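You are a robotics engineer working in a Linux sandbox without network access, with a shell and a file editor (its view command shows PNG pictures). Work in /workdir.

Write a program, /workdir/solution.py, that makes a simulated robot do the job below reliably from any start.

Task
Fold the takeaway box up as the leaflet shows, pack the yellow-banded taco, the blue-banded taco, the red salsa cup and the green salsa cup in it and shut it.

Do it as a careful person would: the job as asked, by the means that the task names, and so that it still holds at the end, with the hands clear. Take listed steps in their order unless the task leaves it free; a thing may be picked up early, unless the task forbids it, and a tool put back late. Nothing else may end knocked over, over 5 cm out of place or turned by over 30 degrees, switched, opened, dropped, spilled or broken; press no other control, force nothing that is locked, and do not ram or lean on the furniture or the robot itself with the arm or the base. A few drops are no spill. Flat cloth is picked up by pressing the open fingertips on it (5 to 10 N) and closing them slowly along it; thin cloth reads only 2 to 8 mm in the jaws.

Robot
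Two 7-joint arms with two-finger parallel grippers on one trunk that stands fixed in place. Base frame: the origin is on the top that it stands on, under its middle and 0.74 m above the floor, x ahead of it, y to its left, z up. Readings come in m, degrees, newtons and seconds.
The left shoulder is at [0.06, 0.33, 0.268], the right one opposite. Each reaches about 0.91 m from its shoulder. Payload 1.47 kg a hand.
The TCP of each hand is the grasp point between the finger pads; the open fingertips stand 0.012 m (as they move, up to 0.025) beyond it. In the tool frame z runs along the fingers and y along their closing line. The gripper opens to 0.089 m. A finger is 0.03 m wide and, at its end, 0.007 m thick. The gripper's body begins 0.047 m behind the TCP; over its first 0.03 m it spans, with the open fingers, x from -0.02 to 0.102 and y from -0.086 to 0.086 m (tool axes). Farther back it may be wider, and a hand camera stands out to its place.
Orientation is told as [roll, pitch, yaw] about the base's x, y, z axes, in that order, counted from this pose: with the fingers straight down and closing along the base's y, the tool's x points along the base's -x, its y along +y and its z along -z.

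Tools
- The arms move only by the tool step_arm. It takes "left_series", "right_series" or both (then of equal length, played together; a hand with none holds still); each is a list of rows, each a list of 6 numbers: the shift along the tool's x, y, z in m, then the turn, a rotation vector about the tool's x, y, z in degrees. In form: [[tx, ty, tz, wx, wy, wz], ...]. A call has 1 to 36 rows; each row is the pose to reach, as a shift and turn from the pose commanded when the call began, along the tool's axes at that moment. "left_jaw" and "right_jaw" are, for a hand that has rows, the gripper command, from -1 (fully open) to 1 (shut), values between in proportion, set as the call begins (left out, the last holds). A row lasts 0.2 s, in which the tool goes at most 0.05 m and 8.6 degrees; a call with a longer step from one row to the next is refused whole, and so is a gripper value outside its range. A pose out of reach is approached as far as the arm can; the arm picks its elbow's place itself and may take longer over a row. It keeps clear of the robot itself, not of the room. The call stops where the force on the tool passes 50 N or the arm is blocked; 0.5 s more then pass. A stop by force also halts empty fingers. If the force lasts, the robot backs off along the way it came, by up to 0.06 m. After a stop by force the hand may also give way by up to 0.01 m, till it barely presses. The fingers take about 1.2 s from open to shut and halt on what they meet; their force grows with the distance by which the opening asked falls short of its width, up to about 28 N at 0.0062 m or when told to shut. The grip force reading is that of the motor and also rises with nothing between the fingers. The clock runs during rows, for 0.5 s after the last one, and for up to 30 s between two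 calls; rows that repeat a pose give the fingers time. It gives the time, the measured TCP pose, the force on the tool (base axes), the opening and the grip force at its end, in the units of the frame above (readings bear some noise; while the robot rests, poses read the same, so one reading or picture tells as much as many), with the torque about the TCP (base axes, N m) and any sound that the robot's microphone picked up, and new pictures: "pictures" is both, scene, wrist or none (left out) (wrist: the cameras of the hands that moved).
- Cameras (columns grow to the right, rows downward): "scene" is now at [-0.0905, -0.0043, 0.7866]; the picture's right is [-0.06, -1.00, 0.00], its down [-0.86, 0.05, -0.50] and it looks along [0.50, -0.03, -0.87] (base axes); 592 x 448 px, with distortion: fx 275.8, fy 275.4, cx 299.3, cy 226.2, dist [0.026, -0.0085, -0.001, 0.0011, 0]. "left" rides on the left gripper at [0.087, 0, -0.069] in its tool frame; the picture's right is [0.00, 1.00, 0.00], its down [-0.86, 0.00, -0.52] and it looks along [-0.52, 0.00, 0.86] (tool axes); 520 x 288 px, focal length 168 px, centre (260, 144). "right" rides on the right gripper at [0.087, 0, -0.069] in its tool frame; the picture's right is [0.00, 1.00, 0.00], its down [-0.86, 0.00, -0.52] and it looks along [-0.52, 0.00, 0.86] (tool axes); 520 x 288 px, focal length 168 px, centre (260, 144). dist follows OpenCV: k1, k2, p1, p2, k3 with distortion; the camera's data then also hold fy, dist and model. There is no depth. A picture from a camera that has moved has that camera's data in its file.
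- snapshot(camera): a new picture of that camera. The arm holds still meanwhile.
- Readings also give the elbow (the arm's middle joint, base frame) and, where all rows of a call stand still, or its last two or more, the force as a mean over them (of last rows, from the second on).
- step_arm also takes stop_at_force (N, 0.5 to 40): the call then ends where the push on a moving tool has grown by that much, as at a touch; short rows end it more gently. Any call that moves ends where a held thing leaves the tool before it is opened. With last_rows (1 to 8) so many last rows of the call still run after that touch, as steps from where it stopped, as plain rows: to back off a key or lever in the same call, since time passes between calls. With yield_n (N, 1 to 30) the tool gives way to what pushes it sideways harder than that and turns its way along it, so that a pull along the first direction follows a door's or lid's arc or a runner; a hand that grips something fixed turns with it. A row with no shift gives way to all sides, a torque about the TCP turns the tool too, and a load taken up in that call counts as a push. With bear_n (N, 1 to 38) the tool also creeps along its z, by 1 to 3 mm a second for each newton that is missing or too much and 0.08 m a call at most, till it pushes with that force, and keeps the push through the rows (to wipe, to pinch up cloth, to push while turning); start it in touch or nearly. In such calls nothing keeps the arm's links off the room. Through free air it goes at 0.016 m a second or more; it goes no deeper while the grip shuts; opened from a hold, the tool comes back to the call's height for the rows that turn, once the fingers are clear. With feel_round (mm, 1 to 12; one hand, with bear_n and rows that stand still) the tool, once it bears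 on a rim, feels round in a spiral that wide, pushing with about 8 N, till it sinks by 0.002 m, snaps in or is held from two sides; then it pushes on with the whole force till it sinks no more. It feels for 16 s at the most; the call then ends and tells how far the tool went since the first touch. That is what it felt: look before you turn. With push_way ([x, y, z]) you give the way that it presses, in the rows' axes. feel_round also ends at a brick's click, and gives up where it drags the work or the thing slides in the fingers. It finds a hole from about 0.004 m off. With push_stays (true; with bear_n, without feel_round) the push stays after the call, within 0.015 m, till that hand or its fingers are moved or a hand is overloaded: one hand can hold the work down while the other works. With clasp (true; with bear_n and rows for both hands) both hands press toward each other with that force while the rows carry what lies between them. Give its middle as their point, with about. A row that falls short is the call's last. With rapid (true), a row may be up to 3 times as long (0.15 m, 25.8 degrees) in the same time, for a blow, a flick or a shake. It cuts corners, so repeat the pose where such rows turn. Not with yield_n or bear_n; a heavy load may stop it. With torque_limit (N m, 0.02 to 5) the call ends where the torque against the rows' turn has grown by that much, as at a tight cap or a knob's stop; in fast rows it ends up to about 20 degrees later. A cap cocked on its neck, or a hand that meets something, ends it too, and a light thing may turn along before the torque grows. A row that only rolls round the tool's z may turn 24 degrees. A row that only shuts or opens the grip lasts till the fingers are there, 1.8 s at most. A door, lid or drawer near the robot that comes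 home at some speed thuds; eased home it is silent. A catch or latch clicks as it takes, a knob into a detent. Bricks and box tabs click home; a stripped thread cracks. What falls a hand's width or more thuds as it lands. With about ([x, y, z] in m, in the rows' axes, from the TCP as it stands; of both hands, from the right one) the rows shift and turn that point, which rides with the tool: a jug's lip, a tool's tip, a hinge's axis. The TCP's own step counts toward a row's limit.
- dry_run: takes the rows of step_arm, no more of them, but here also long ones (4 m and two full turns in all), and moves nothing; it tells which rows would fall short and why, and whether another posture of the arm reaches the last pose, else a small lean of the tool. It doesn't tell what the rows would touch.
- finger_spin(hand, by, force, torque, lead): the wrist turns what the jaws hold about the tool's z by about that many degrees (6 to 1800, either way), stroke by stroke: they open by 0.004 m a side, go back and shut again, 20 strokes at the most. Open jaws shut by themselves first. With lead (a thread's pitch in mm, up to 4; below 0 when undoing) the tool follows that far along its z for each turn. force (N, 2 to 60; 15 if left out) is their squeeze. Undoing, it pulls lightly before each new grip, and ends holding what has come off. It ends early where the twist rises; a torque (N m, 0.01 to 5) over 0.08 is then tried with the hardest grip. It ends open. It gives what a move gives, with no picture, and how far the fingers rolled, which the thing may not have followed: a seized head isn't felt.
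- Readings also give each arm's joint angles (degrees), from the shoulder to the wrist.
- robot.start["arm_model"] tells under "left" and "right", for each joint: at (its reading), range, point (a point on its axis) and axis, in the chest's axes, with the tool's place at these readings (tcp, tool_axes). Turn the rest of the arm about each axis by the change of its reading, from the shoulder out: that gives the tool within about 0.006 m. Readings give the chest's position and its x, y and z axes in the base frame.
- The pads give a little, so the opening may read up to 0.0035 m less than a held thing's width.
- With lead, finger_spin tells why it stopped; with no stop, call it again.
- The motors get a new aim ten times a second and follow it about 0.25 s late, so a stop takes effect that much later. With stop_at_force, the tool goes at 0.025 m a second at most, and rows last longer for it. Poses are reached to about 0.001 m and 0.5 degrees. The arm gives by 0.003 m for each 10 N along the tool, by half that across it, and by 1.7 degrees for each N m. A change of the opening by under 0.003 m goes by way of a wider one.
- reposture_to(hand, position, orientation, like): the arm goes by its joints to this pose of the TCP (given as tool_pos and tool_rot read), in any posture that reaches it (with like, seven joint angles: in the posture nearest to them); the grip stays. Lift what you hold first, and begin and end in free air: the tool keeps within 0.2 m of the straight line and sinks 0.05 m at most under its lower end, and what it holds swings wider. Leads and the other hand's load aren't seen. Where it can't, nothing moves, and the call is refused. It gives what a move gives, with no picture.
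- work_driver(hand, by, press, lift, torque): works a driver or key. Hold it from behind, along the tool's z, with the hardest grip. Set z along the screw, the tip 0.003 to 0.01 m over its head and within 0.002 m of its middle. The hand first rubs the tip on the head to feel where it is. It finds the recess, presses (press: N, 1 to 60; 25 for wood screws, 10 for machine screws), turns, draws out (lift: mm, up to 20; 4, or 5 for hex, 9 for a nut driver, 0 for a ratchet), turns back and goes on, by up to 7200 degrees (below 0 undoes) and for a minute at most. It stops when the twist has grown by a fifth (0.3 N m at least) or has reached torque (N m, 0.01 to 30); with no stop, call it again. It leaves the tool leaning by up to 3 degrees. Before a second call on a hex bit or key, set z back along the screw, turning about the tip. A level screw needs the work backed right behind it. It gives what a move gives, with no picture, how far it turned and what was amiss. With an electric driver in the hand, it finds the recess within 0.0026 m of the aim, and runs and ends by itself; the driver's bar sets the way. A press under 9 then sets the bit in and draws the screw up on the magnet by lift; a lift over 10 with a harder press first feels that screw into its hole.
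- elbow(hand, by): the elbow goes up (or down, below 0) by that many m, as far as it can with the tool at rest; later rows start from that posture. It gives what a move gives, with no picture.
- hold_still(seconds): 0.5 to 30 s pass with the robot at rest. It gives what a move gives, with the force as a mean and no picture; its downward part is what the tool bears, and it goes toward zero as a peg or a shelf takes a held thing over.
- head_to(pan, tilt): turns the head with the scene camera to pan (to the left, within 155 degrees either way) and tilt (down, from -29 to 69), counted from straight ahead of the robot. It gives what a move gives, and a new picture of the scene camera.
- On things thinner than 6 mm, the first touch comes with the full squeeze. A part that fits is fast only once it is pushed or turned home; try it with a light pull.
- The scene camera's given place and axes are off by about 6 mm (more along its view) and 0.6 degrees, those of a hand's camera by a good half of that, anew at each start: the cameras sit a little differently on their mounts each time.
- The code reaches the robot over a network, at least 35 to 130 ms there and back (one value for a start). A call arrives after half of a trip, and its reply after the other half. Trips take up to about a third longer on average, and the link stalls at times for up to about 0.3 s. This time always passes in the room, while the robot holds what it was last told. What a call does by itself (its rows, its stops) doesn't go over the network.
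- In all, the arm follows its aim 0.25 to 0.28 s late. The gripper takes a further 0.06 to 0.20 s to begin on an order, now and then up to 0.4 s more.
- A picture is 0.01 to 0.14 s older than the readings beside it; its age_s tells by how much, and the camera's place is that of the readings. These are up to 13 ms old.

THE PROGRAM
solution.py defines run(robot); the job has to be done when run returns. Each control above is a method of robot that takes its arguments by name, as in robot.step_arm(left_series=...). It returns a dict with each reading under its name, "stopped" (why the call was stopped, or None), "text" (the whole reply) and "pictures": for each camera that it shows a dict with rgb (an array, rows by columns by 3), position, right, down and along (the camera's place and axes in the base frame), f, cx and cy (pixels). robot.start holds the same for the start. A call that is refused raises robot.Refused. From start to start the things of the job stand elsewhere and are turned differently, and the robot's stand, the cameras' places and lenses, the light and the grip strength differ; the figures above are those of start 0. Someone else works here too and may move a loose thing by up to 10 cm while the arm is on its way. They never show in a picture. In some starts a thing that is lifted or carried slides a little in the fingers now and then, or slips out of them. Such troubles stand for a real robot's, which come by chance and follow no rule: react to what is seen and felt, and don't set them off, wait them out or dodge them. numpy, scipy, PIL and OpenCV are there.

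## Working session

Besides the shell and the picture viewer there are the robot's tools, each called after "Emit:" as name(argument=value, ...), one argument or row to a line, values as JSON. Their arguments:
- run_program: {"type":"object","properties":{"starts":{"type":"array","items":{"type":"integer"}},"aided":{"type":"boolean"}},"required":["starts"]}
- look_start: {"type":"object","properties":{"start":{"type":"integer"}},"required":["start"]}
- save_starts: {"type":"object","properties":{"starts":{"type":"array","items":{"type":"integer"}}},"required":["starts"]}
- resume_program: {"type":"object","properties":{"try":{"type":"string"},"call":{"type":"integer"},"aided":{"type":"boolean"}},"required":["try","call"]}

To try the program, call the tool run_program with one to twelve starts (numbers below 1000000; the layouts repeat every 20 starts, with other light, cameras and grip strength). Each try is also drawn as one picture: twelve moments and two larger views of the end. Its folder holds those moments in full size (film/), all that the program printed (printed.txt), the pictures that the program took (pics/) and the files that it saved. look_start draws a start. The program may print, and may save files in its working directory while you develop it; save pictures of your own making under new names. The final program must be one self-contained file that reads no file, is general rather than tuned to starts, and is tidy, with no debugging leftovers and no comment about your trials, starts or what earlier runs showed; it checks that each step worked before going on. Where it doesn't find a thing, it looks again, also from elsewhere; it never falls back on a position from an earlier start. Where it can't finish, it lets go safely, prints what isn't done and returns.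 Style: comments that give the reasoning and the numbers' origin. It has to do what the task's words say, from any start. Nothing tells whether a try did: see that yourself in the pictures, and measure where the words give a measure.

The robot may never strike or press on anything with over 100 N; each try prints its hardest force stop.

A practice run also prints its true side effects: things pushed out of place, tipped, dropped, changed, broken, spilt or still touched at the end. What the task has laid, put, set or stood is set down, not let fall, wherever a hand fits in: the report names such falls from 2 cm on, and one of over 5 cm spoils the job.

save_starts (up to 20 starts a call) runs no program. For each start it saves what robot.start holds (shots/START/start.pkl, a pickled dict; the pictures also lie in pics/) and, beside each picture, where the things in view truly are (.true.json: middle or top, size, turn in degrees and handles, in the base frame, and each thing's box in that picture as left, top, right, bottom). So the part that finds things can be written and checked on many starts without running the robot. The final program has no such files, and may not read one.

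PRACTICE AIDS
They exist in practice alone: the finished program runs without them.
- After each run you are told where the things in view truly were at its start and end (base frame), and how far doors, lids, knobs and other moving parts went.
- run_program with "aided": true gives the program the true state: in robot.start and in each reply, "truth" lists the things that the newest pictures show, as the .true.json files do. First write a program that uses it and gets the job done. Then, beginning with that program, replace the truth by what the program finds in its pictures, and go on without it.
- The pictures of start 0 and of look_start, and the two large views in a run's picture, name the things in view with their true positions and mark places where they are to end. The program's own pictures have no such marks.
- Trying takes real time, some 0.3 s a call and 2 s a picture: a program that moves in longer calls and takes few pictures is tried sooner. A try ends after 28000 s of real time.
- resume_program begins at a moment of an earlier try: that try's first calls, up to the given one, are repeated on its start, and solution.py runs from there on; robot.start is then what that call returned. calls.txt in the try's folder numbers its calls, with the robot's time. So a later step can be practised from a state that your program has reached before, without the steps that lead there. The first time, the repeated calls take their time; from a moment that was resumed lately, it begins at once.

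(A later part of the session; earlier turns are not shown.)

```bash
cd /workdir; ls; ls dev; wc -l dev/*.py solution.py; ls runs | tail -20; df -h . | tail -1
```

```text
dev
pics
runs
shots
solution.py
start0
base.py
card.py
e1.py
eyes_truth.py
food.py
lg.sh
lid.py
main.py
mk.sh
mock.py
mont.py
old
plan.py
rect.py
steps.py
steps_old.py
  133 dev/base.py
   22 dev/card.py
   12 dev/e1.py
   33 dev/eyes_truth.py
   61 dev/food.py
   55 dev/lid.py
   32 dev/main.py
  103 dev/mock.py
   11 dev/mont.py
   66 dev/plan.py
   15 dev/rect.py
  176 dev/steps.py
  120 dev/steps_old.py
  578 solution.py
 1417 total
051_start9
052_start9
053_start9
054_start9
055_start9
056_start9
057_start9
058_start9
059_start9
060_start9
061_start9
062_start9
063_start9
064_start9
065_start9
066_start9
067_start0
067_start17
067_start6
067_start8
/dev/vda        252G  1.7G   80G   3% /
```

```bash
cd /workdir; cat dev/base.py dev/card.py dev/plan.py
```

```text
import numpy as np, cv2, math, pickle, json, re
from scipy.spatial.transform import Rotation as Rot
R0 = np.diag([-1., 1., -1.])
HANDS=('left','right'); SIDE={'left':1,'right':-1}; OTHER={'left':'right','right':'left'}
MOCK=globals().get('MOCK',False)
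_log=open('log.txt','w')
def log(*a):
    print(*[np.round(x,4).tolist() if isinstance(x,np.ndarray) else (round(x,4) if isinstance(x,float) else x) for x in a],file=_log,flush=True)
def rpy2R(r): return Rot.from_euler('xyz', r, degrees=True).as_matrix() @ R0
def R2rpy(R): return Rot.from_matrix(R @ R0).as_euler('xyz', degrees=True)
def rot(ax,deg): return Rot.from_euler(ax,deg,degrees=True).as_matrix()
def unit(v):
    v = np.asarray(v, float); return v / np.linalg.norm(v)
def cs(a): return np.array([math.cos(math.radians(a)),math.sin(math.radians(a))])
def reach(w): return math.sqrt(.055**2-(w/2-.009)**2)-.030
def jaw_of(w): return float(np.clip(1-2*w/.089,-1,1))
def axes(p): return Rot.from_rotvec([-p[5],p[4],0],degrees=True).as_matrix()@rpy2R([0,0,p[3]])
def rows_for(start,path):
    R=axes(start); rows=[]; last=np.zeros(3)
    for p in path:
        turn=Rot.from_matrix(R.T@axes(p)).as_rotvec(degrees=True); other=turn*(1-360/max(np.linalg.norm(turn),1e-9))
        last=min(turn,other,key=lambda t:np.linalg.norm(t-last)); rows.append([*R.T@(p-start)[:3],*last])
    return rows
def W(h,w): return {h[0]+'w':w}
class Bot:
    def __init__(s, robot):
        s.r = robot; s.last = robot.start; s.ang={}; s.clicks=0; s.food={}
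        if MOCK: robot.bot=s
        s.cmd = {h: s.pose(h) for h in HANDS}
        s.O=np.zeros(3); s.a=0.; s.th={}; s.unsure={h:True for h in HANDS}; s.note(robot.start)
    B=property(lambda s:rot('z',s.a))
    def meas(s, h): return np.array(s.last[h + '_tool_pos']), rpy2R(s.last[h + '_tool_rot'])
    def pose(s,h):
        p,R=s.meas(h); up=-R[:,2]; n=np.hypot(*up[:2]); lean=up[:2]/max(n,1e-9)*math.degrees(math.atan2(n,up[2]))
        F=axes([0,0,0,0,*lean]).T@R; yaw=-math.degrees(math.atan2(F[1,0],F[0,0]))
        az=math.degrees(math.atan2(p[1]-SIDE[h]*.33,p[0]-.06)); guess=az+SIDE[h]*(180+s.last[h+'_joint angles'][6])
        return np.r_[p,guess+(yaw-guess+180)%360-180,lean]
    def force(s,h): return s.B.T@np.array(s.last.get(h+'_mean force',s.last[h+'_force']))
    def tip(s,h):
        p,R=s.meas(h); return s.B.T@(p+R[:,2]*reach(s.last[h+'_width'])-s.O)
    def P(s,tip,yaw,lx=0,ly=0,w=0.,off=(0,0,0)):
        p=np.r_[0,0,0,yaw+s.a,s.B[:2,:2]@[lx,ly]]
        p[:3]=s.O+s.B@np.array(tip,float)-axes(p)@(np.array([0,0,reach(w)])+off); return p
    def settle(s,h):
        if s.unsure[h]:
            F=np.array(s.last[h+'_force']); p=s.pose(h); R=axes(p); free=np.linalg.norm(F)<2
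            if not free: p[:3]-=R@(R.T@F*[.0004,.0004,.0003])
            s.cmd[h]=p; s.unsure[h]=not free
    def move(s, left=None, right=None, lw=None, rw=None, v=0.045, w=8, hold=0, **kw):
        paths={h:p for h,p in (('left',left),('right',right)) if p is not None}
        for h in paths: s.settle(h)
        paths={h:[s.cmd[h]]+(p if isinstance(p,list) else [p]) for h,p in paths.items()}
        m=max(len(p) for p in paths.values())
        for p in paths.values(): p+= [p[-1]]*(m-len(p))
        dense={h:[] for h in paths}
        for i in range(1,m):
            n=1
            for p in paths.values():
                d=p[i]-p[i-1]; n=max(n,math.ceil(np.linalg.norm(d[:3])/v-1e-6),math.ceil(np.linalg.norm(d[3:])/w-1e-6))
            for h,p in paths.items(): dense[h]+=[p[i-1]+(p[i]-p[i-1])*k/n for k in range(1,n+1)]
        for d in dense.values(): d+=[d[-1]]*hold
        N=len(next(iter(dense.values()))); pics=kw.pop('pictures',None); laden=kw.pop('laden',False)
        for i in range(0,N,36):
            a=dict(kw); before=dict(s.cmd)
            for h,d in dense.items():
                a[h+'_series']=rows_for(s.cmd[h],d[i:i+36])
                ww=lw if h=='left' else rw
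                if ww is not None: a[h+'_jaw']=jaw_of(ww)
            if pics and i+36>=N: a['pictures']=pics
            s.last=s.r.step_arm(**a); s.clicks+=s.last['text'].count('click')
            for h,d in dense.items(): s.cmd[h]=d[i:i+36][-1]
            extra=[l for l in s.last['text'].split('\n') if l and not l.startswith(('t:','left_','right_','chest','head','left joints','right joints','stops so far'))]
            if extra: log('   !!',extra)
            cut=s.last['stopped'] or 'out of reach' in s.last['text']
            if cut or 'bear_n' in kw or 'yield_n' in kw:
                for h in (HANDS if s.last['stopped'] else dense): s.cmd[h]=s.pose(h); s.unsure[h]=True
            if cut and not laden and 'left the tool' in str(s.last['stopped']):
                row=i+int(re.search(r'row (\d+)',s.last['text']).group(1))-1
                for h in HANDS: s.unsure[h]=False
                return s.move(**{h:dense[h][min(row,N-1):] if h in dense else [before[h]] for h in HANDS},lw=lw,rw=rw,pictures=pics,**kw)
            if cut: break
        s.note(s.last)
        return s.last
    def note(s,r):
        for t in r.get('truth') or []:
            s.th[t['name'].replace('takeaway box ','')]=t
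            if t['name'].endswith(('taco','cup')) and not MOCK: s.food[t['name']]=np.r_[t['centre'][:2],t['yaw']]
    def repo(s, h, p):
        az=math.degrees(math.atan2(p[1]-SIDE[h]*.33,p[0]-.06))
        like=[-SIDE[h]*az,-10,0,130,0,60,SIDE[h]*(p[3]-az)-180]
        s.last = s.r.reposture_to(hand=h, position=list(map(float,p[:3])), orientation=list(map(float,R2rpy(axes(p)))), like=list(map(float,like))); s.cmd[h] = p; s.unsure[h]=False
        return s.last
    def frame(s):
        if MOCK and s.O.any(): return
        t=s.th['takeaway box']; s.O=np.array([t['centre'][0],t['centre'][1],0.]); a=t['yaw']-90
        pv=[np.array(s.th[n]['pivot']) for n in ('right outer wall','left outer wall') if n in s.th]
        if len(pv)==2:
            d=pv[0]-pv[1]; e=math.degrees(math.atan2(-d[0],d[1]))
            if abs(e-a)<.7: a=e
        s.a=a; log('frame',s.O,a)
    def angles(s,r=None):
        r=r or s.last
        def ab(n):
            n=n.split()[2:]; sd={'right':'+','left':'-'}.get(n[0],'')
            return ''.join(w[0] for w in n[bool(sd):]).upper()+sd
        o=[f"{ab(t['name'])}={t['now']:.0f}" for t in sorted(r.get('truth') or [],key=lambda t:t['name']) if 'now' in t and abs(t['now'])>.5]
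        bx=[(*t['centre'],t['yaw'],t['tilt']) for t in r.get('truth') or [] if t['name']=='takeaway box']
        return ' '.join(o)+f' box={bx}'.replace(' ','')
    def st(s,tag,*hs):
        log(tag,f"t{s.last['t']}",*[f"{h[0].upper()}{np.round(s.tip(h)*1000,1).tolist()} F{np.round(s.force(h),1).tolist()} w{s.last[h+'_width']*1000:.0f} e{s.last.get(h+'_elbow',[0,0,0])[2]*100:.0f}".replace(', ',',') for h in hs], s.angles().replace('box',' box') if s.last.get('pictures') else '')
class Kin:
    def __init__(s, start, h):
        m=start['arm_model'][h]; C=np.array(start['chest axes']).T; c=np.array(start['chest position'])
        s.at=np.radians(m['at']); s.lo,s.hi=np.radians(m['range']).T
        s.pt=np.array(m['point'])@C.T+c; s.ax=np.array([unit(C@a) for a in m['axis']])
        s.tcp=C@m['tcp']+c; s.Rt=Rot.from_matrix(C@np.array(m['tool_axes']).T).as_matrix()
    def fk(s,q):
        R=np.eye(3); t=np.zeros(3); pts=[]; axs=[]
        steps=Rot.from_rotvec(s.ax*(q-s.at)[:,None]).as_matrix()
        for p,a,S in zip(s.pt,s.ax,steps):
            pts.append(R@p+t); axs.append(R@a); t=t+R@(p-S@p); R=R@S
        return R@s.tcp+t,R@s.Rt,np.array(pts),np.array(axs)
    def track(s,q,pose,pull=None,n=60):
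        q=q.copy()
        for i in range(n):
            p,R,pts,axs=s.fk(q)
            e=np.r_[pose[0]-p,.3*Rot.from_matrix(pose[1]@R.T).as_rotvec()]
            J=np.vstack([np.cross(axs,p-pts).T,.3*axs.T]); Ji=J.T@np.linalg.inv(J@J.T+1e-5*np.eye(6))
            d=Ji@e
            if pull is not None: d=d+.5*(np.eye(7)-Ji@J)@(pull-q)*np.array([1,1,1,1,1,1,1])
            m=np.abs(d).max(); q+=d*min(1,.2/max(m,1e-9))
            if m<1e-4: break
        return q
def _both(half): return half+[(x,-y) for x,y in half[::-1]]
# name: (parent, point on crease, direction away from the parent, outline); all in mm on the flat blank
BLANK={'base':(None,None,None,_both([(64,98.3),(-64,98.3)])),
 'front':('base',(64,0),(1,0),_both([(64,95),(121.3,95)])),
 'back':('base',(-64,0),(-1,0),_both([(-64,95),(-122.5,95)])),
 'lid':('back',(-122.5,0),(-1,0),_both([(-122.5,86.5),(-245.5,86.5)])),
 'tuck':('lid',(-245.5,0),(-1,0),_both([(-245.5,84),(-279,84),(-292,79),(-297,66)]))}
for _s,_n in ((1,'+'),(-1,'-')):
    _m=lambda pts:[(x,y*_s) for x,y in pts]
    BLANK['outer'+_n]=('base',(0,98.3*_s),(0,_s),_m([(64,98.3),(64,156.3),(-64,156.3),(-64,98.3)]))
    BLANK['top'+_n]=('outer'+_n,(0,156.3*_s),(0,_s),_m([(61.5,156.3),(61.5,163.2),(-61.5,163.2),(-61.5,156.3)]))
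    BLANK['inner'+_n]=('top'+_n,(0,163.2*_s),(0,_s),_m([(61.5,163.2),(58,218.5),(-58,218.5),(-61.5,163.2)]))
    BLANK['fear'+_n]=('front',(0,95*_s),(0,_s),_m([(67,95),(69,152),(104,152),(118,128),(121,95)]))
    BLANK['bear'+_n]=('back',(0,95*_s),(0,_s),_m([(-67,95),(-69,152),(-104,152),(-118,128),(-121,95)]))
    BLANK['wing'+_n]=('lid',(0,86.5*_s),(0,_s),_m([(-126,86.5),(-136,108),(-160,126),(-185,135),(-221,135),(-239,86.5)]))
def card_frames(ang):
    T={}
    for n,(par,pt,d,_) in BLANK.items():
        if par is None: T[n]=(np.eye(3),np.array([0,0,.0015])); continue
        R=Rot.from_rotvec(np.array([d[1],-d[0],0])*ang.get(n,0),degrees=True).as_matrix(); p=np.r_[pt,0]/1000
        Rp,tp=T[par]; T[n]=(Rp@R,tp+Rp@(p-R@p))
    return T
from scipy.spatial import cKDTree
def _fill(outline,step=8.):
    o=np.array(outline,np.float32); g=np.stack(np.meshgrid(*[np.arange(o[:,i].min(),o[:,i].max(),step) for i in (0,1)]),-1).reshape(-1,2)
    rim=[np.linspace(a,c,int(np.linalg.norm(a-c)/step)+2) for a,c in zip(o,np.roll(o,1,0))]
    g=np.vstack([g[[cv2.pointPolygonTest(o,(float(x),float(y)),False)>0 for x,y in g]]]+rim)
    return np.c_[g,np.zeros(len(g))]/1000
DOTS={n:_fill(v[3]) for n,v in BLANK.items()}
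def all_axes(P):
    lean=Rot.from_rotvec(np.c_[-P[:,5],P[:,4],0*P[:,0]],degrees=True)
    return (lean*Rot.from_rotvec(np.outer(P[:,3],[0,0,1]),degrees=True)).as_matrix()@R0
def hand_balls(w):
    t=reach(w); o=[]
    for s in (1,-1): o+=[(0,s*(w/2+.003),t-.012,.015),(0,s*(w/2+.006),t-.04,.016),(0,s*(w/2+.025),-.055,.02),(0,s*.028,-.065,.03)]
    o+=[(0,0,-.11,.05),(-.035,0,-.10,.028),(.092,0,-.086,.026),(.055,0,-.11,.02),(0,0,-.18,.04),(0,0,-.25,.055)]
    return np.array(o)
def balls(h,P,w,load=()):
    B=np.vstack([hand_balls(w)]+list(load)); C=P[:,None,:3]+np.einsum('nij,mj->nmi',all_axes(P),B[:,:3])
    wrist=C[:,13]; root=np.c_[np.tile(shoulder(h),(len(P),1)),np.maximum(wrist[:,2],.27)+.05]
    d=root-wrist; arm=wrist[:,None]+d[:,None]/np.linalg.norm(d,axis=1)[:,None,None]*np.array([.07,.14])[:,None]
    return np.concatenate([C,arm],1),np.r_[B[:,3],.055,.05]
def to_rod(C,a,c):
    a=np.array(a,float); d=np.array(c)-a; t=np.clip((C-a)@d/(d@d),0,1); return np.linalg.norm(C-a-t[...,None]*d,axis=-1)
class Room:
    def __init__(s,b,h,w,load=(),skip=None):
        T=card_frames(b.ang); s.h,s.w,s.load,s.floor=h,w,load,-.01; k=OTHER[h]
        s.card=cKDTree(np.vstack([p@T[n][0].T+T[n][1] for n,p in DOTS.items()])@b.B.T+b.O)
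        C,r=balls(k,b.cmd[k][None],b.last[k+'_width']); things=[np.c_[C[0],r]]
        for n,f in b.food.items():
            if n!=skip: things+=[np.r_[f[:2]+d*cs(f[2]),.013,.024] for d in ((-.032,0,.032) if 'taco' in n else (0,))]
        s.things=np.vstack(things)
    def gaps(s,P):
        C,r=balls(s.h,P,s.w,s.load); wrist=C[:,13]
        d=np.minimum(s.card.query(C,distance_upper_bound=.1)[0],(np.linalg.norm(C[:,:,None]-s.things[:,:3],axis=-1)-s.things[:,3]).min(-1))
        d=np.minimum(d,np.minimum(to_rod(C,(0,0,0),(-.03,0,.8))-.03,to_rod(C,(.045,0,0),(.045,0,.08))-.03))
        d=np.minimum(d,C[...,2]-s.floor)
        for k in HANDS: d[:,:-2]=np.minimum(d[:,:-2],to_rod(C[:,:-2],(*shoulder(k),0),(*shoulder(k),.3))-.072)
        v=wrist-np.r_[shoulder(s.h),.268]; far=np.linalg.norm(v,axis=1)
        roll=np.abs(P[:,3]-np.degrees(np.arctan2(v[:,1],v[:,0]))-180*SIDE[s.h])
        return np.minimum.reduce([(d-r).min(1),far-.215,.66-far,(175-roll)*.002])
def turn_lean(P,sign):
    P=np.array(P,float); a=np.radians(P[...,3])*sign; x,y=P[...,4].copy(),P[...,5].copy()
    P[...,4],P[...,5]=np.cos(a)*x-np.sin(a)*y,np.sin(a)*x+np.cos(a)*y; return P
def route(room,p,q,laden=False,margin=.022):
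    ends=turn_lean([p,q],-1); f=np.linspace(0,1,11)[1:,None]; scale=np.array([1,1,1,.001,.002,.002])
    def paths(V):
        K=np.concatenate([np.broadcast_to(ends[0],(len(V),1,6)),V,np.broadcast_to(ends[1],(len(V),1,6))],1)
        return K,turn_lean((K[:,:-1,None]+np.diff(K,axis=1)[:,:,None]*f).reshape(len(V),-1,6),1)
    def cost(V):
        K,P=paths(V); g=room.gaps(P.reshape(-1,6)).reshape(len(V),-1); legs=np.linalg.norm(np.diff(K,axis=1)*scale,axis=2)
        along=np.repeat(legs,len(f),1)/len(f)+.003
        return (along*(1+(np.maximum(0,margin-g)/.004)**2+laden*15*P[...,2])).sum(1),g
    best=ends[0]+(ends[1]-ends[0])*np.array([[1],[2]])/3; c,g=cost(best[None]); low,gap=c[0],g[0]
    rng=np.random.default_rng(0); straight=best; enough=min(.012,room.gaps(np.array([p,q])).min()-.002)
    for attempt in range(5 if gap.min()<margin else 0):
        mean=straight; spread=np.tile([.08,.08,.06,45,*[12*(not laden)]*2],(2,1))*(1+attempt/3)
        for i in range(14):
            V=mean+spread*rng.standard_normal((80,2,6)); c,g=cost(V); top=np.argsort(c)[:10]
            mean=V[top].mean(0); spread=.5*spread+.5*V[top].std(0)
            if c[top[0]]<low: best,low,gap=V[top[0]],c[top[0]],g[top[0]]
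        if gap.min()>=enough: break
    K,P=paths(best[None]); n=[max(1,int(abs(d)/15)+1) for d in np.diff(K[0,:,3])]
    return list(turn_lean(np.vstack([np.linspace(K[0,i],K[0,i+1],m+1)[1:] for i,m in enumerate(n)]),1)),gap.min()-enough
def travel(b,h,q,w=None,load=(),skip=None,**kw):
    b.settle(h); path,gap=route(Room(b,h,max(w or 0,b.last[h+'_width']),load,skip),b.cmd[h],q,len(load)>0)
    if gap<0: log('tight route',h,gap)
    return b.move(**{h:path},**({} if w is None else W(h,w)),laden=len(load)>0,**kw)
```

```bash
cd /workdir; cat dev/steps.py
```

```text
class GiveUp(Exception): pass
def need(ok,why):
    if not ok and not MOCK: raise GiveUp(why)
def N(h): return '+' if h=='left' else '-'
def shoulder(h): return np.array([.06,.33*SIDE[h]])
def lifted(p,dz): return p+[0,0,dz,0,0,0]
def watch_pose(b,h):
    s=SIDE[h]; p=np.array([0,0,0,225*s,15.5,15.5*s]); p[:3]=[max(b.O[0],.29)+.06,b.O[1]+.15*s,.18]-axes(p)[:,2]*reach(.089); return p
def to_watch(b,*order):
    for h in order or HANDS:
        if np.abs((b.cmd[h]-watch_pose(b,h))*[1,1,1,.002,.002,.002]).max()>.02: travel(b,h,watch_pose(b,h))
def review(b,*order,**expect):
    b.ang.update(expect); to_watch(b,*order); b.move(**{h:b.cmd[h] for h in HANDS},lw=.089,rw=.089,hold=4); look(b)
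def bear(b,k,N):
    give=np.array([.00042]*3 if b.last[k+'_width']<.05 else [0,0,.00018])
    for i in range(6):
        d=(b.force(k)-[0,0,N])*give
        if (np.abs(d)<=2.5*give).all() or MOCK: break
        if b.force(k)[2]<5: d[:2]=0
        p=b.cmd[k].copy(); p[:3]+=b.B@np.clip(d,-.006,.006); b.move(**{k:p},v=.003,hold=2)
    b.st(f'bear{i}',k)
def miss(b,h,want): return np.clip(want-b.pose(h),-.003,.003)*[1,1,1,0,0,0]
def press(b,h,seconds=12):
    b.st('press',h); b.last=b.r.hold_still(seconds=seconds)
def hold(b,k,p,N=20):
    n=min(N,18); d=unit([.06-p[0],.33*SIDE[k]-p[1]])*.00015*n
    b.move(**{k:lifted(p,.005)},hold=1); b.move(**{k:p+[*d,-n*.00033,0,0,0]},v=.003,hold=2); b.st('hold',k)
    need(b.meas(k)[0][2]<p[2]+.005,'holder did not get down')
    bear(b,k,N)
def unhold(b,k,then):
    p=b.pose(k); b.move(**{k:[p,lifted(p,.004)]},v=.006); b.move(**{k:[lifted(p,.05)]+then})
LEAD=np.array([-.015,0,0])
def pick_worker(b):
    def room(h):
        s=SIDE[h]; w=b.P([.08,.03*s,0],0)[:2]; k=b.P([-.03,.03*s,0],0)[:2]
        def d(p,a,c): t=np.clip((p-a)@(c-a)/((c-a)@(c-a)),0,1); return np.linalg.norm(p-a-t*(c-a))
        return min(d(k,np.array([.06,.33*s]),w),d(w,np.array([.06,-.33*s]),k))
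    return max(HANDS,key=room)
def front_wall(b):
    h=pick_worker(b); s=SIDE[h]; k=OTHER[h]; Y=.03*s; go=lambda p,**kw:b.move(**{h:p},**kw)
    Q=lambda x,z,lx=0:b.P([x,Y,z],180*s,lx,off=LEAD)
    H=lambda z:b.P([-.035,Y,z],0,-14,0,.089,off=(.015,0,0))
    travel(b,h,Q(.16,.06),w=0); travel(b,k,H(.05),w=.089)
    hold(b,k,H(.003),36)
    def edge(a,pre,below):
        c,s=cs(a); return (.064+.0573*c+.0015*s-pre,.0015+.0573*s-.0015*c-below)
    go([Q(.13,.03),Q(.128,.006)],hold=1); go(Q(.128,.002),v=.003,hold=1); dz=miss(b,h,Q(.128,.002))[2]
    go(Q(.128,.0003+dz),v=.003,hold=1); b.st('down',h); pre=.005
    for i in range(4):
        go(Q(.1213-pre,.0003+dz),v=.004,hold=2); b.st('push',k,h); short=17-b.force(h)[0]
        if short<2.5 or pre>.013 or MOCK: break
        pre+=min(.004,short*.00055)
    go([Q(*edge(a,pre,-.0005-dz)) for a in range(4,25,4)],hold=1,pictures=PICS); b.st('stroke1',k,h)
    go([Q(.13,.024),Q(.13,.006)],v=.01,hold=1); pre-=.003
    go(Q(.128,.0003+dz),v=.003,hold=1)
    go(Q(.1213-pre,.0003+dz),v=.004,hold=1); b.st('push',k,h)
    go([Q(*edge(a,pre,.003)) for a in range(8,41,4)],hold=1); b.st('stroke2',k,h)
    go([Q(*edge(a,np.interp(a,[40,80],[pre,.003]),np.interp(a,[40,80],[.003,.010])),np.interp(a,[40,100],[0,21])) for a in range(48,89,8)],hold=1)
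    def face(a,r=.047):
        c,s=cs(a); return (.064+r*c+.0015*s,.0015+r*s-.0015*c,np.interp(a,[40,100],[0,21]))
    go([Q(*face(a)) for a in range(96,161,8)],hold=2)
    press(b,h)
    go([Q(*face(a)) for a in range(150,69,-20)]+[Q(.12,.09)])
    unhold(b,k,[]); b.ang.update({'front':90,'fear+':-30,'fear-':-30}); review(b,h,k)
def work_place(b):
    x=max(b.edge-.028,.335 if b.ang.get('back',0)<60 else 0)
    def cost(y):
        dots=cKDTree(np.vstack(list(DOTS.values()))[:,:2]+[x,y])
        gaps=[dots.query(f[:2]+d*cs(f[2]))[0]-.022 for n,f in b.food.items() for d in ((-.032,0,.032) if 'taco' in n else (0,))]
        return abs(y)*.2+max([0]+[.03-g for g in gaps])
    return x,min(np.linspace(-.08,.08,17),key=cost)
def carry(b,x,y):
    h='left' if b.O[1]+y>0 else 'right'; s=SIDE[h]; go=lambda p,**kw:b.move(**{h:p},**kw)
    c,sn=cs(b.ang['front']); lean=min(90-b.ang['front'],6)
    G=lambda z:b.P([.0645+z*math.tan(math.radians(lean)),.03*s,z],270*s,lean)
    travel(b,h,G(.09),w=.04); go(G(.03),hold=1); go(G(.03),**W(h,0),hold=4); b.st('pinch',h)
    O0=b.O.copy(); a0=b.a; path=[]
    for f in np.linspace(0,1,9)[1:]:
        b.O=O0+(np.array([x,y,0])-O0)*f; b.a=a0*(1-f); path.append(G(.03))
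    go(path,v=.015,hold=1); b.st('moved',h)
    go(G(.03),**W(h,.04),hold=3); go(G(.10)); review(b,h,OTHER[h])
def crease_back(b):
    h='left' if b.O[1]>-.005 else 'right'; s=SIDE[h]; k=OTHER[h]; go=lambda p,**kw:b.move(**{h:p},**kw)
    def G(a,z=.025):
        c,sn=cs(a); lean=.42*a; cl,sl=cs(lean)
        return b.P([-.064+.1285*c-z*sl,.045*s,.128*sn+z*cl],270*s,-lean,0)
    H=lambda z:b.P([-.1,-.05*s,z+.004],-270*s,0,-16*s)
    travel(b,h,G(0,.09),w=.04); go(G(0),hold=1); go(G(0),**W(h,0),hold=4); b.st('pinch',h)
    travel(b,k,H(.04),w=0); hold(b,k,H(.003),16)
    go([G(a) for a in range(6,61,6)],hold=12,pictures=PICS); b.st('lift',k,h)
    go([G(a) for a in range(50,19,-10)],hold=1)
    unhold(b,k,[b.P([-.06,-.2*s,.16],-265*s)])
    go([G(a) for a in (12,6,0)],hold=1)
    go(G(0),**W(h,.04),hold=3); go(G(0,.1)); b.ang['back']=21; review(b,h,k)
def side_pose(b,s,u,z,lean,x=.06,lx=15,w=0.): return b.P([x,(.0983-u)*s,z],180*s,lx,lean*s,w,off=(0,-s*w/2,0))
def wait_pose(b,h): return side_pose(b,SIDE[h],-.15,.08,35)
def crease_top(b,h):
    s=SIDE[h]; k=OTHER[h]; go=lambda p,**kw:b.move(**{h:p},**kw); x=min(b.edge-b.O[0]-.031,-.003)
    H=lambda z,y=.112:b.P([x,y*s,z],-180*s,0,-30*s,off=(0,s*.0045,0))
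    travel(b,h,wait_pose(b,h),w=0); travel(b,k,H(.04),w=0); hold(b,k,H(.003),18)
    def arc(f):
        c,sn=cs(f); return side_pose(b,s,-.0615-.044*c-.005*sn,.0015+.044*sn-.005*c,50,.058)
    go([side_pose(b,s,-.15,-.02,50,.058),side_pose(b,s,-.105,-.02,50,.058)],v=.025,hold=1); b.st('under',k,h)
    go([arc(f) for f in range(-10,116,8)],hold=12,pictures=PICS); b.st('creased',k,h)
    go([arc(f) for f in range(100,39,-15)]+[side_pose(b,s,-.14,.03,50),wait_pose(b,h)])
    unhold(b,k,[]); b.ang['top'+N(h)]=50; review(b,k,h)
def back_wall(b):
    h='right' if b.O[1]>-.005 else 'left'; s=SIDE[h]; k=OTHER[h]; go=lambda p,**kw:b.move(**{h:p},**kw)
    def Q(x,z,y=.116,lx=0): return b.P([x,y*s,z],265*s,lx,-s*np.interp(x,[-.2,-.15],[4,0]),off=(0,s*.0045,0))
    H=lambda r:b.P([-.02,-s*(.1563+r*cs(62)[0]),.0015+r*cs(62)[1]],-180*s,0,-28*s)
    travel(b,k,H(.09),w=.04); travel(b,h,Q(-.255,.07),w=0)
    b.move(**{k:H(.028)},hold=1); b.move(**{k:H(.028)},**W(k,0),hold=4); b.move(**{k:lifted(H(.028),-.002)},hold=1); b.st('pinch',k)
    def face(a,r):
        c,sn=cs(a); return np.array((-.064-r*c-.0015*sn,.0015+r*sn-.0015*c))
    go([Q(-.25,.018)]+[Q(*(face(a,.17)-[.0085,np.interp(a,[45,70],[.037,.025])])) for a in range(18,91,6)],hold=1,pictures=PICS); b.st('edge',h)
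    go([Q(*face(a,r),lx=l) for a,r,l in ((90,.14,0),(98,.14,-4),(106,.14,-8),(114,.135,-12),(122,.125,-15),(128,.11,-15))],hold=1)
    go([Q(*face(a,r),y,l) for a,r,y,l in ((128,.10,.06,-15),(130,.085,.04,-15),(132,.07,.04,-15),(134,.057,.04,-12),(138,.047,.04,-8),(146,.047,.04,-4),(154,.047,.04,0),(158,.047,.04,0))],hold=2)
    press(b,h)
    go([Q(*face(a,r),.04,l) for a,r,l in ((140,.05,-5),(130,.07,-12),(120,.11,-15),(105,.16,-15))]+[Q(-.11,.2,.06,-10),Q(-.11,.2,.2),Q(0,.15,.24)])
    b.move(**{k:b.cmd[k]},**W(k,.04),hold=3); b.move(**{k:H(.10)}); b.ang.update({'back':88,'bear+':-14,'bear-':-14}); review(b,k,h)
def base_pose(b,k,z): return b.P([-.011,.047*SIDE[k],z+.0036],270*SIDE[k],13,14*SIDE[k])
def take_base(b,k):
    travel(b,k,base_pose(b,k,.10)+[.02,0,0,0,0,0],w=0); b.move(**{k:base_pose(b,k,.03)}); hold(b,k,base_pose(b,k,.003))
def leave_base(b,k): unhold(b,k,[base_pose(b,k,.11)+[.02,0,0,0,0,0]])
def fold_ear(b,h,f):
    s=SIDE[h]; go=lambda p,**kw:b.move(**{h:p},**kw); name=('fear' if f>0 else 'bear')+N(h); top=158 if f>0 else 155
    def at(a,d=.037,z=.031):
        ca,sa=cs(a); p=[f*(.064-d*sa+.006*ca),s*(.095+d*ca+.006*sa),z]
        if f>0: return b.P(p,270*s,0,8*s,off=LEAD)
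        return b.P(p,np.interp(a,[70,130],[270,215])*s,np.interp(a,[-40,25,70,130],[12,12,28,24]),np.interp(a,[35,80,120],[30,10,0])*s,off=LEAD)
    a0=min(b.ang[name],0)-32
    if f>0: travel(b,h,at(a0,.07,.08),w=0); go(at(a0,.07))
    else: travel(b,h,at(a0+15,.095,.06),w=0); go(at(a0+5,.08))
    go([at(a0+10,.045)]+[at(a) for a in np.linspace(a0+25,top,15)],hold=2); press(b,h,5)
    go([at(a) for a in np.linspace(top,75,5)]+[at(65,.045,.035),at(65,.06,.09)]); b.ang[name]=86; b.ang['front' if f>0 else 'back']=82
def ears(b,h):
    k=OTHER[h]; take_base(b,k)
    for f,n in ((-1,'bear'),(1,'fear')):
        if b.ang[n+N(h)]<65: fold_ear(b,h,f)
    leave_base(b,k); review(b,h,k)
def square_walls(b,h):
    s=SIDE[h]; go=lambda p,**kw:b.move(**{h:p},**kw)
    def back(a,y=.116): c,sn=cs(a); return b.P([-.064-.135*c-.0015*sn,y*s,.0015+.135*sn],265*s,-4,20*s,off=(0,s*.0045,0))
    a=b.ang['back']-12; travel(b,h,back(a,.18),w=0); go([back(a),back(98)],v=.015,hold=3,pictures=PICS); b.st('square',h); go([back(76),back(76,.18)],v=.025); b.ang['back']=87
    front=lambda x,z=.04:b.P([x,.06*s,z],180*s,5,0,off=LEAD)
    travel(b,h,front(.10,.06)); go(front(.08)); go(front(.060),v=.006,hold=3,pictures=PICS); b.st('square',h); go(front(.10,.06),v=.02,pictures=PICS); b.st('after',h); b.ang['front']=89
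def fold_side(b,h):
    s=SIDE[h]; k=OTHER[h]; go=lambda p,**kw:b.move(**{h:p},**kw); b.clicks=0
    Q=lambda u,z,lean,w=0.:side_pose(b,s,u,z,lean,.008,9,w)
    def arc(a):
        c,sn=cs(a); return side_pose(b,s,-.048*c-.005*sn,.0015+.048*sn-.005*c,np.interp(a,[20,80],[55,46]),.058)
    take_base(b,k)
    if not b.locked[k]: square_walls(b,h)
    travel(b,h,wait_pose(b,h),w=0)
    go([side_pose(b,s,-.14,-.018,55,.058),side_pose(b,s,-.052,-.018,55,.058)],v=.025,hold=1)
    go([arc(a) for a in np.linspace(-6,86,12)],hold=8,pictures=PICS); b.st('up',k,h)
    def span(slope,r,z,short,back=0):
        t=math.tan(math.radians(short)); d=np.array([.0072-(.062-z)*t,.062-z])+r*cs(slope); w=np.hypot(*d)
        return Q(-.0022-z*t-back,z,math.degrees(math.atan2(d[1],d[0])),w),w
    go([arc(a) for a in (70,50)]+[Q(-.075,.04,46)],hold=1)
    p,w=span(24,.043,.046,5,.1); go(p,**W(h,w),hold=2)
    p=span(24,.043,.046,5)[0]; go(p,v=.015,hold=2,pictures=PICS); b.st('in',h); bias=miss(b,h,p)*[0,1,0,0,0,0]
    for at in ((0,.043,.039,5),(-20,.043,.033,5),(-38,.044,.026,4),(-53,.047,.018,3),(-66,.052,.012,2)):
        p,w=span(*at); go(p+bias,**W(h,w),v=.006,hold=2,pictures=PICS); b.st('down',h)
    pinch=lambda lean=0:Q(-.0015,.012,lean,.01)
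    go(pinch(),**W(h,0),hold=5,pictures=PICS); b.st('pinch',k,h)
    for i in range(3):
        if b.last[h+'_width']<.0115: break
        go([pinch(10),pinch(10),pinch()],w=3,hold=2,pictures=PICS); b.st('rock',k,h)
    shut=b.last[h+'_width']<.0115
    go(pinch(),**W(h,.03),hold=3); go([Q(-.0015,.09,0,.01)],v=.025)
    if shut:
        T=lambda z:b.P([-.008,.0935*s,z],180*s,9,0)
        go(T(.09),**W(h,0),hold=2); go(T(.068)); go(T(.056),v=.003,hold=2,pictures=PICS); b.st('press',k,h); go([T(.10)])
    log('clicks',b.clicks); b.locked[h]=b.clicks>=2 or MOCK
    leave_base(b,k); n=N(h); b.ang.update({'outer'+n:90,'top'+n:85,'inner'+n:95,'fear'+n:90,'bear'+n:90,'front':85,'back':85}); review(b,h,k)
```

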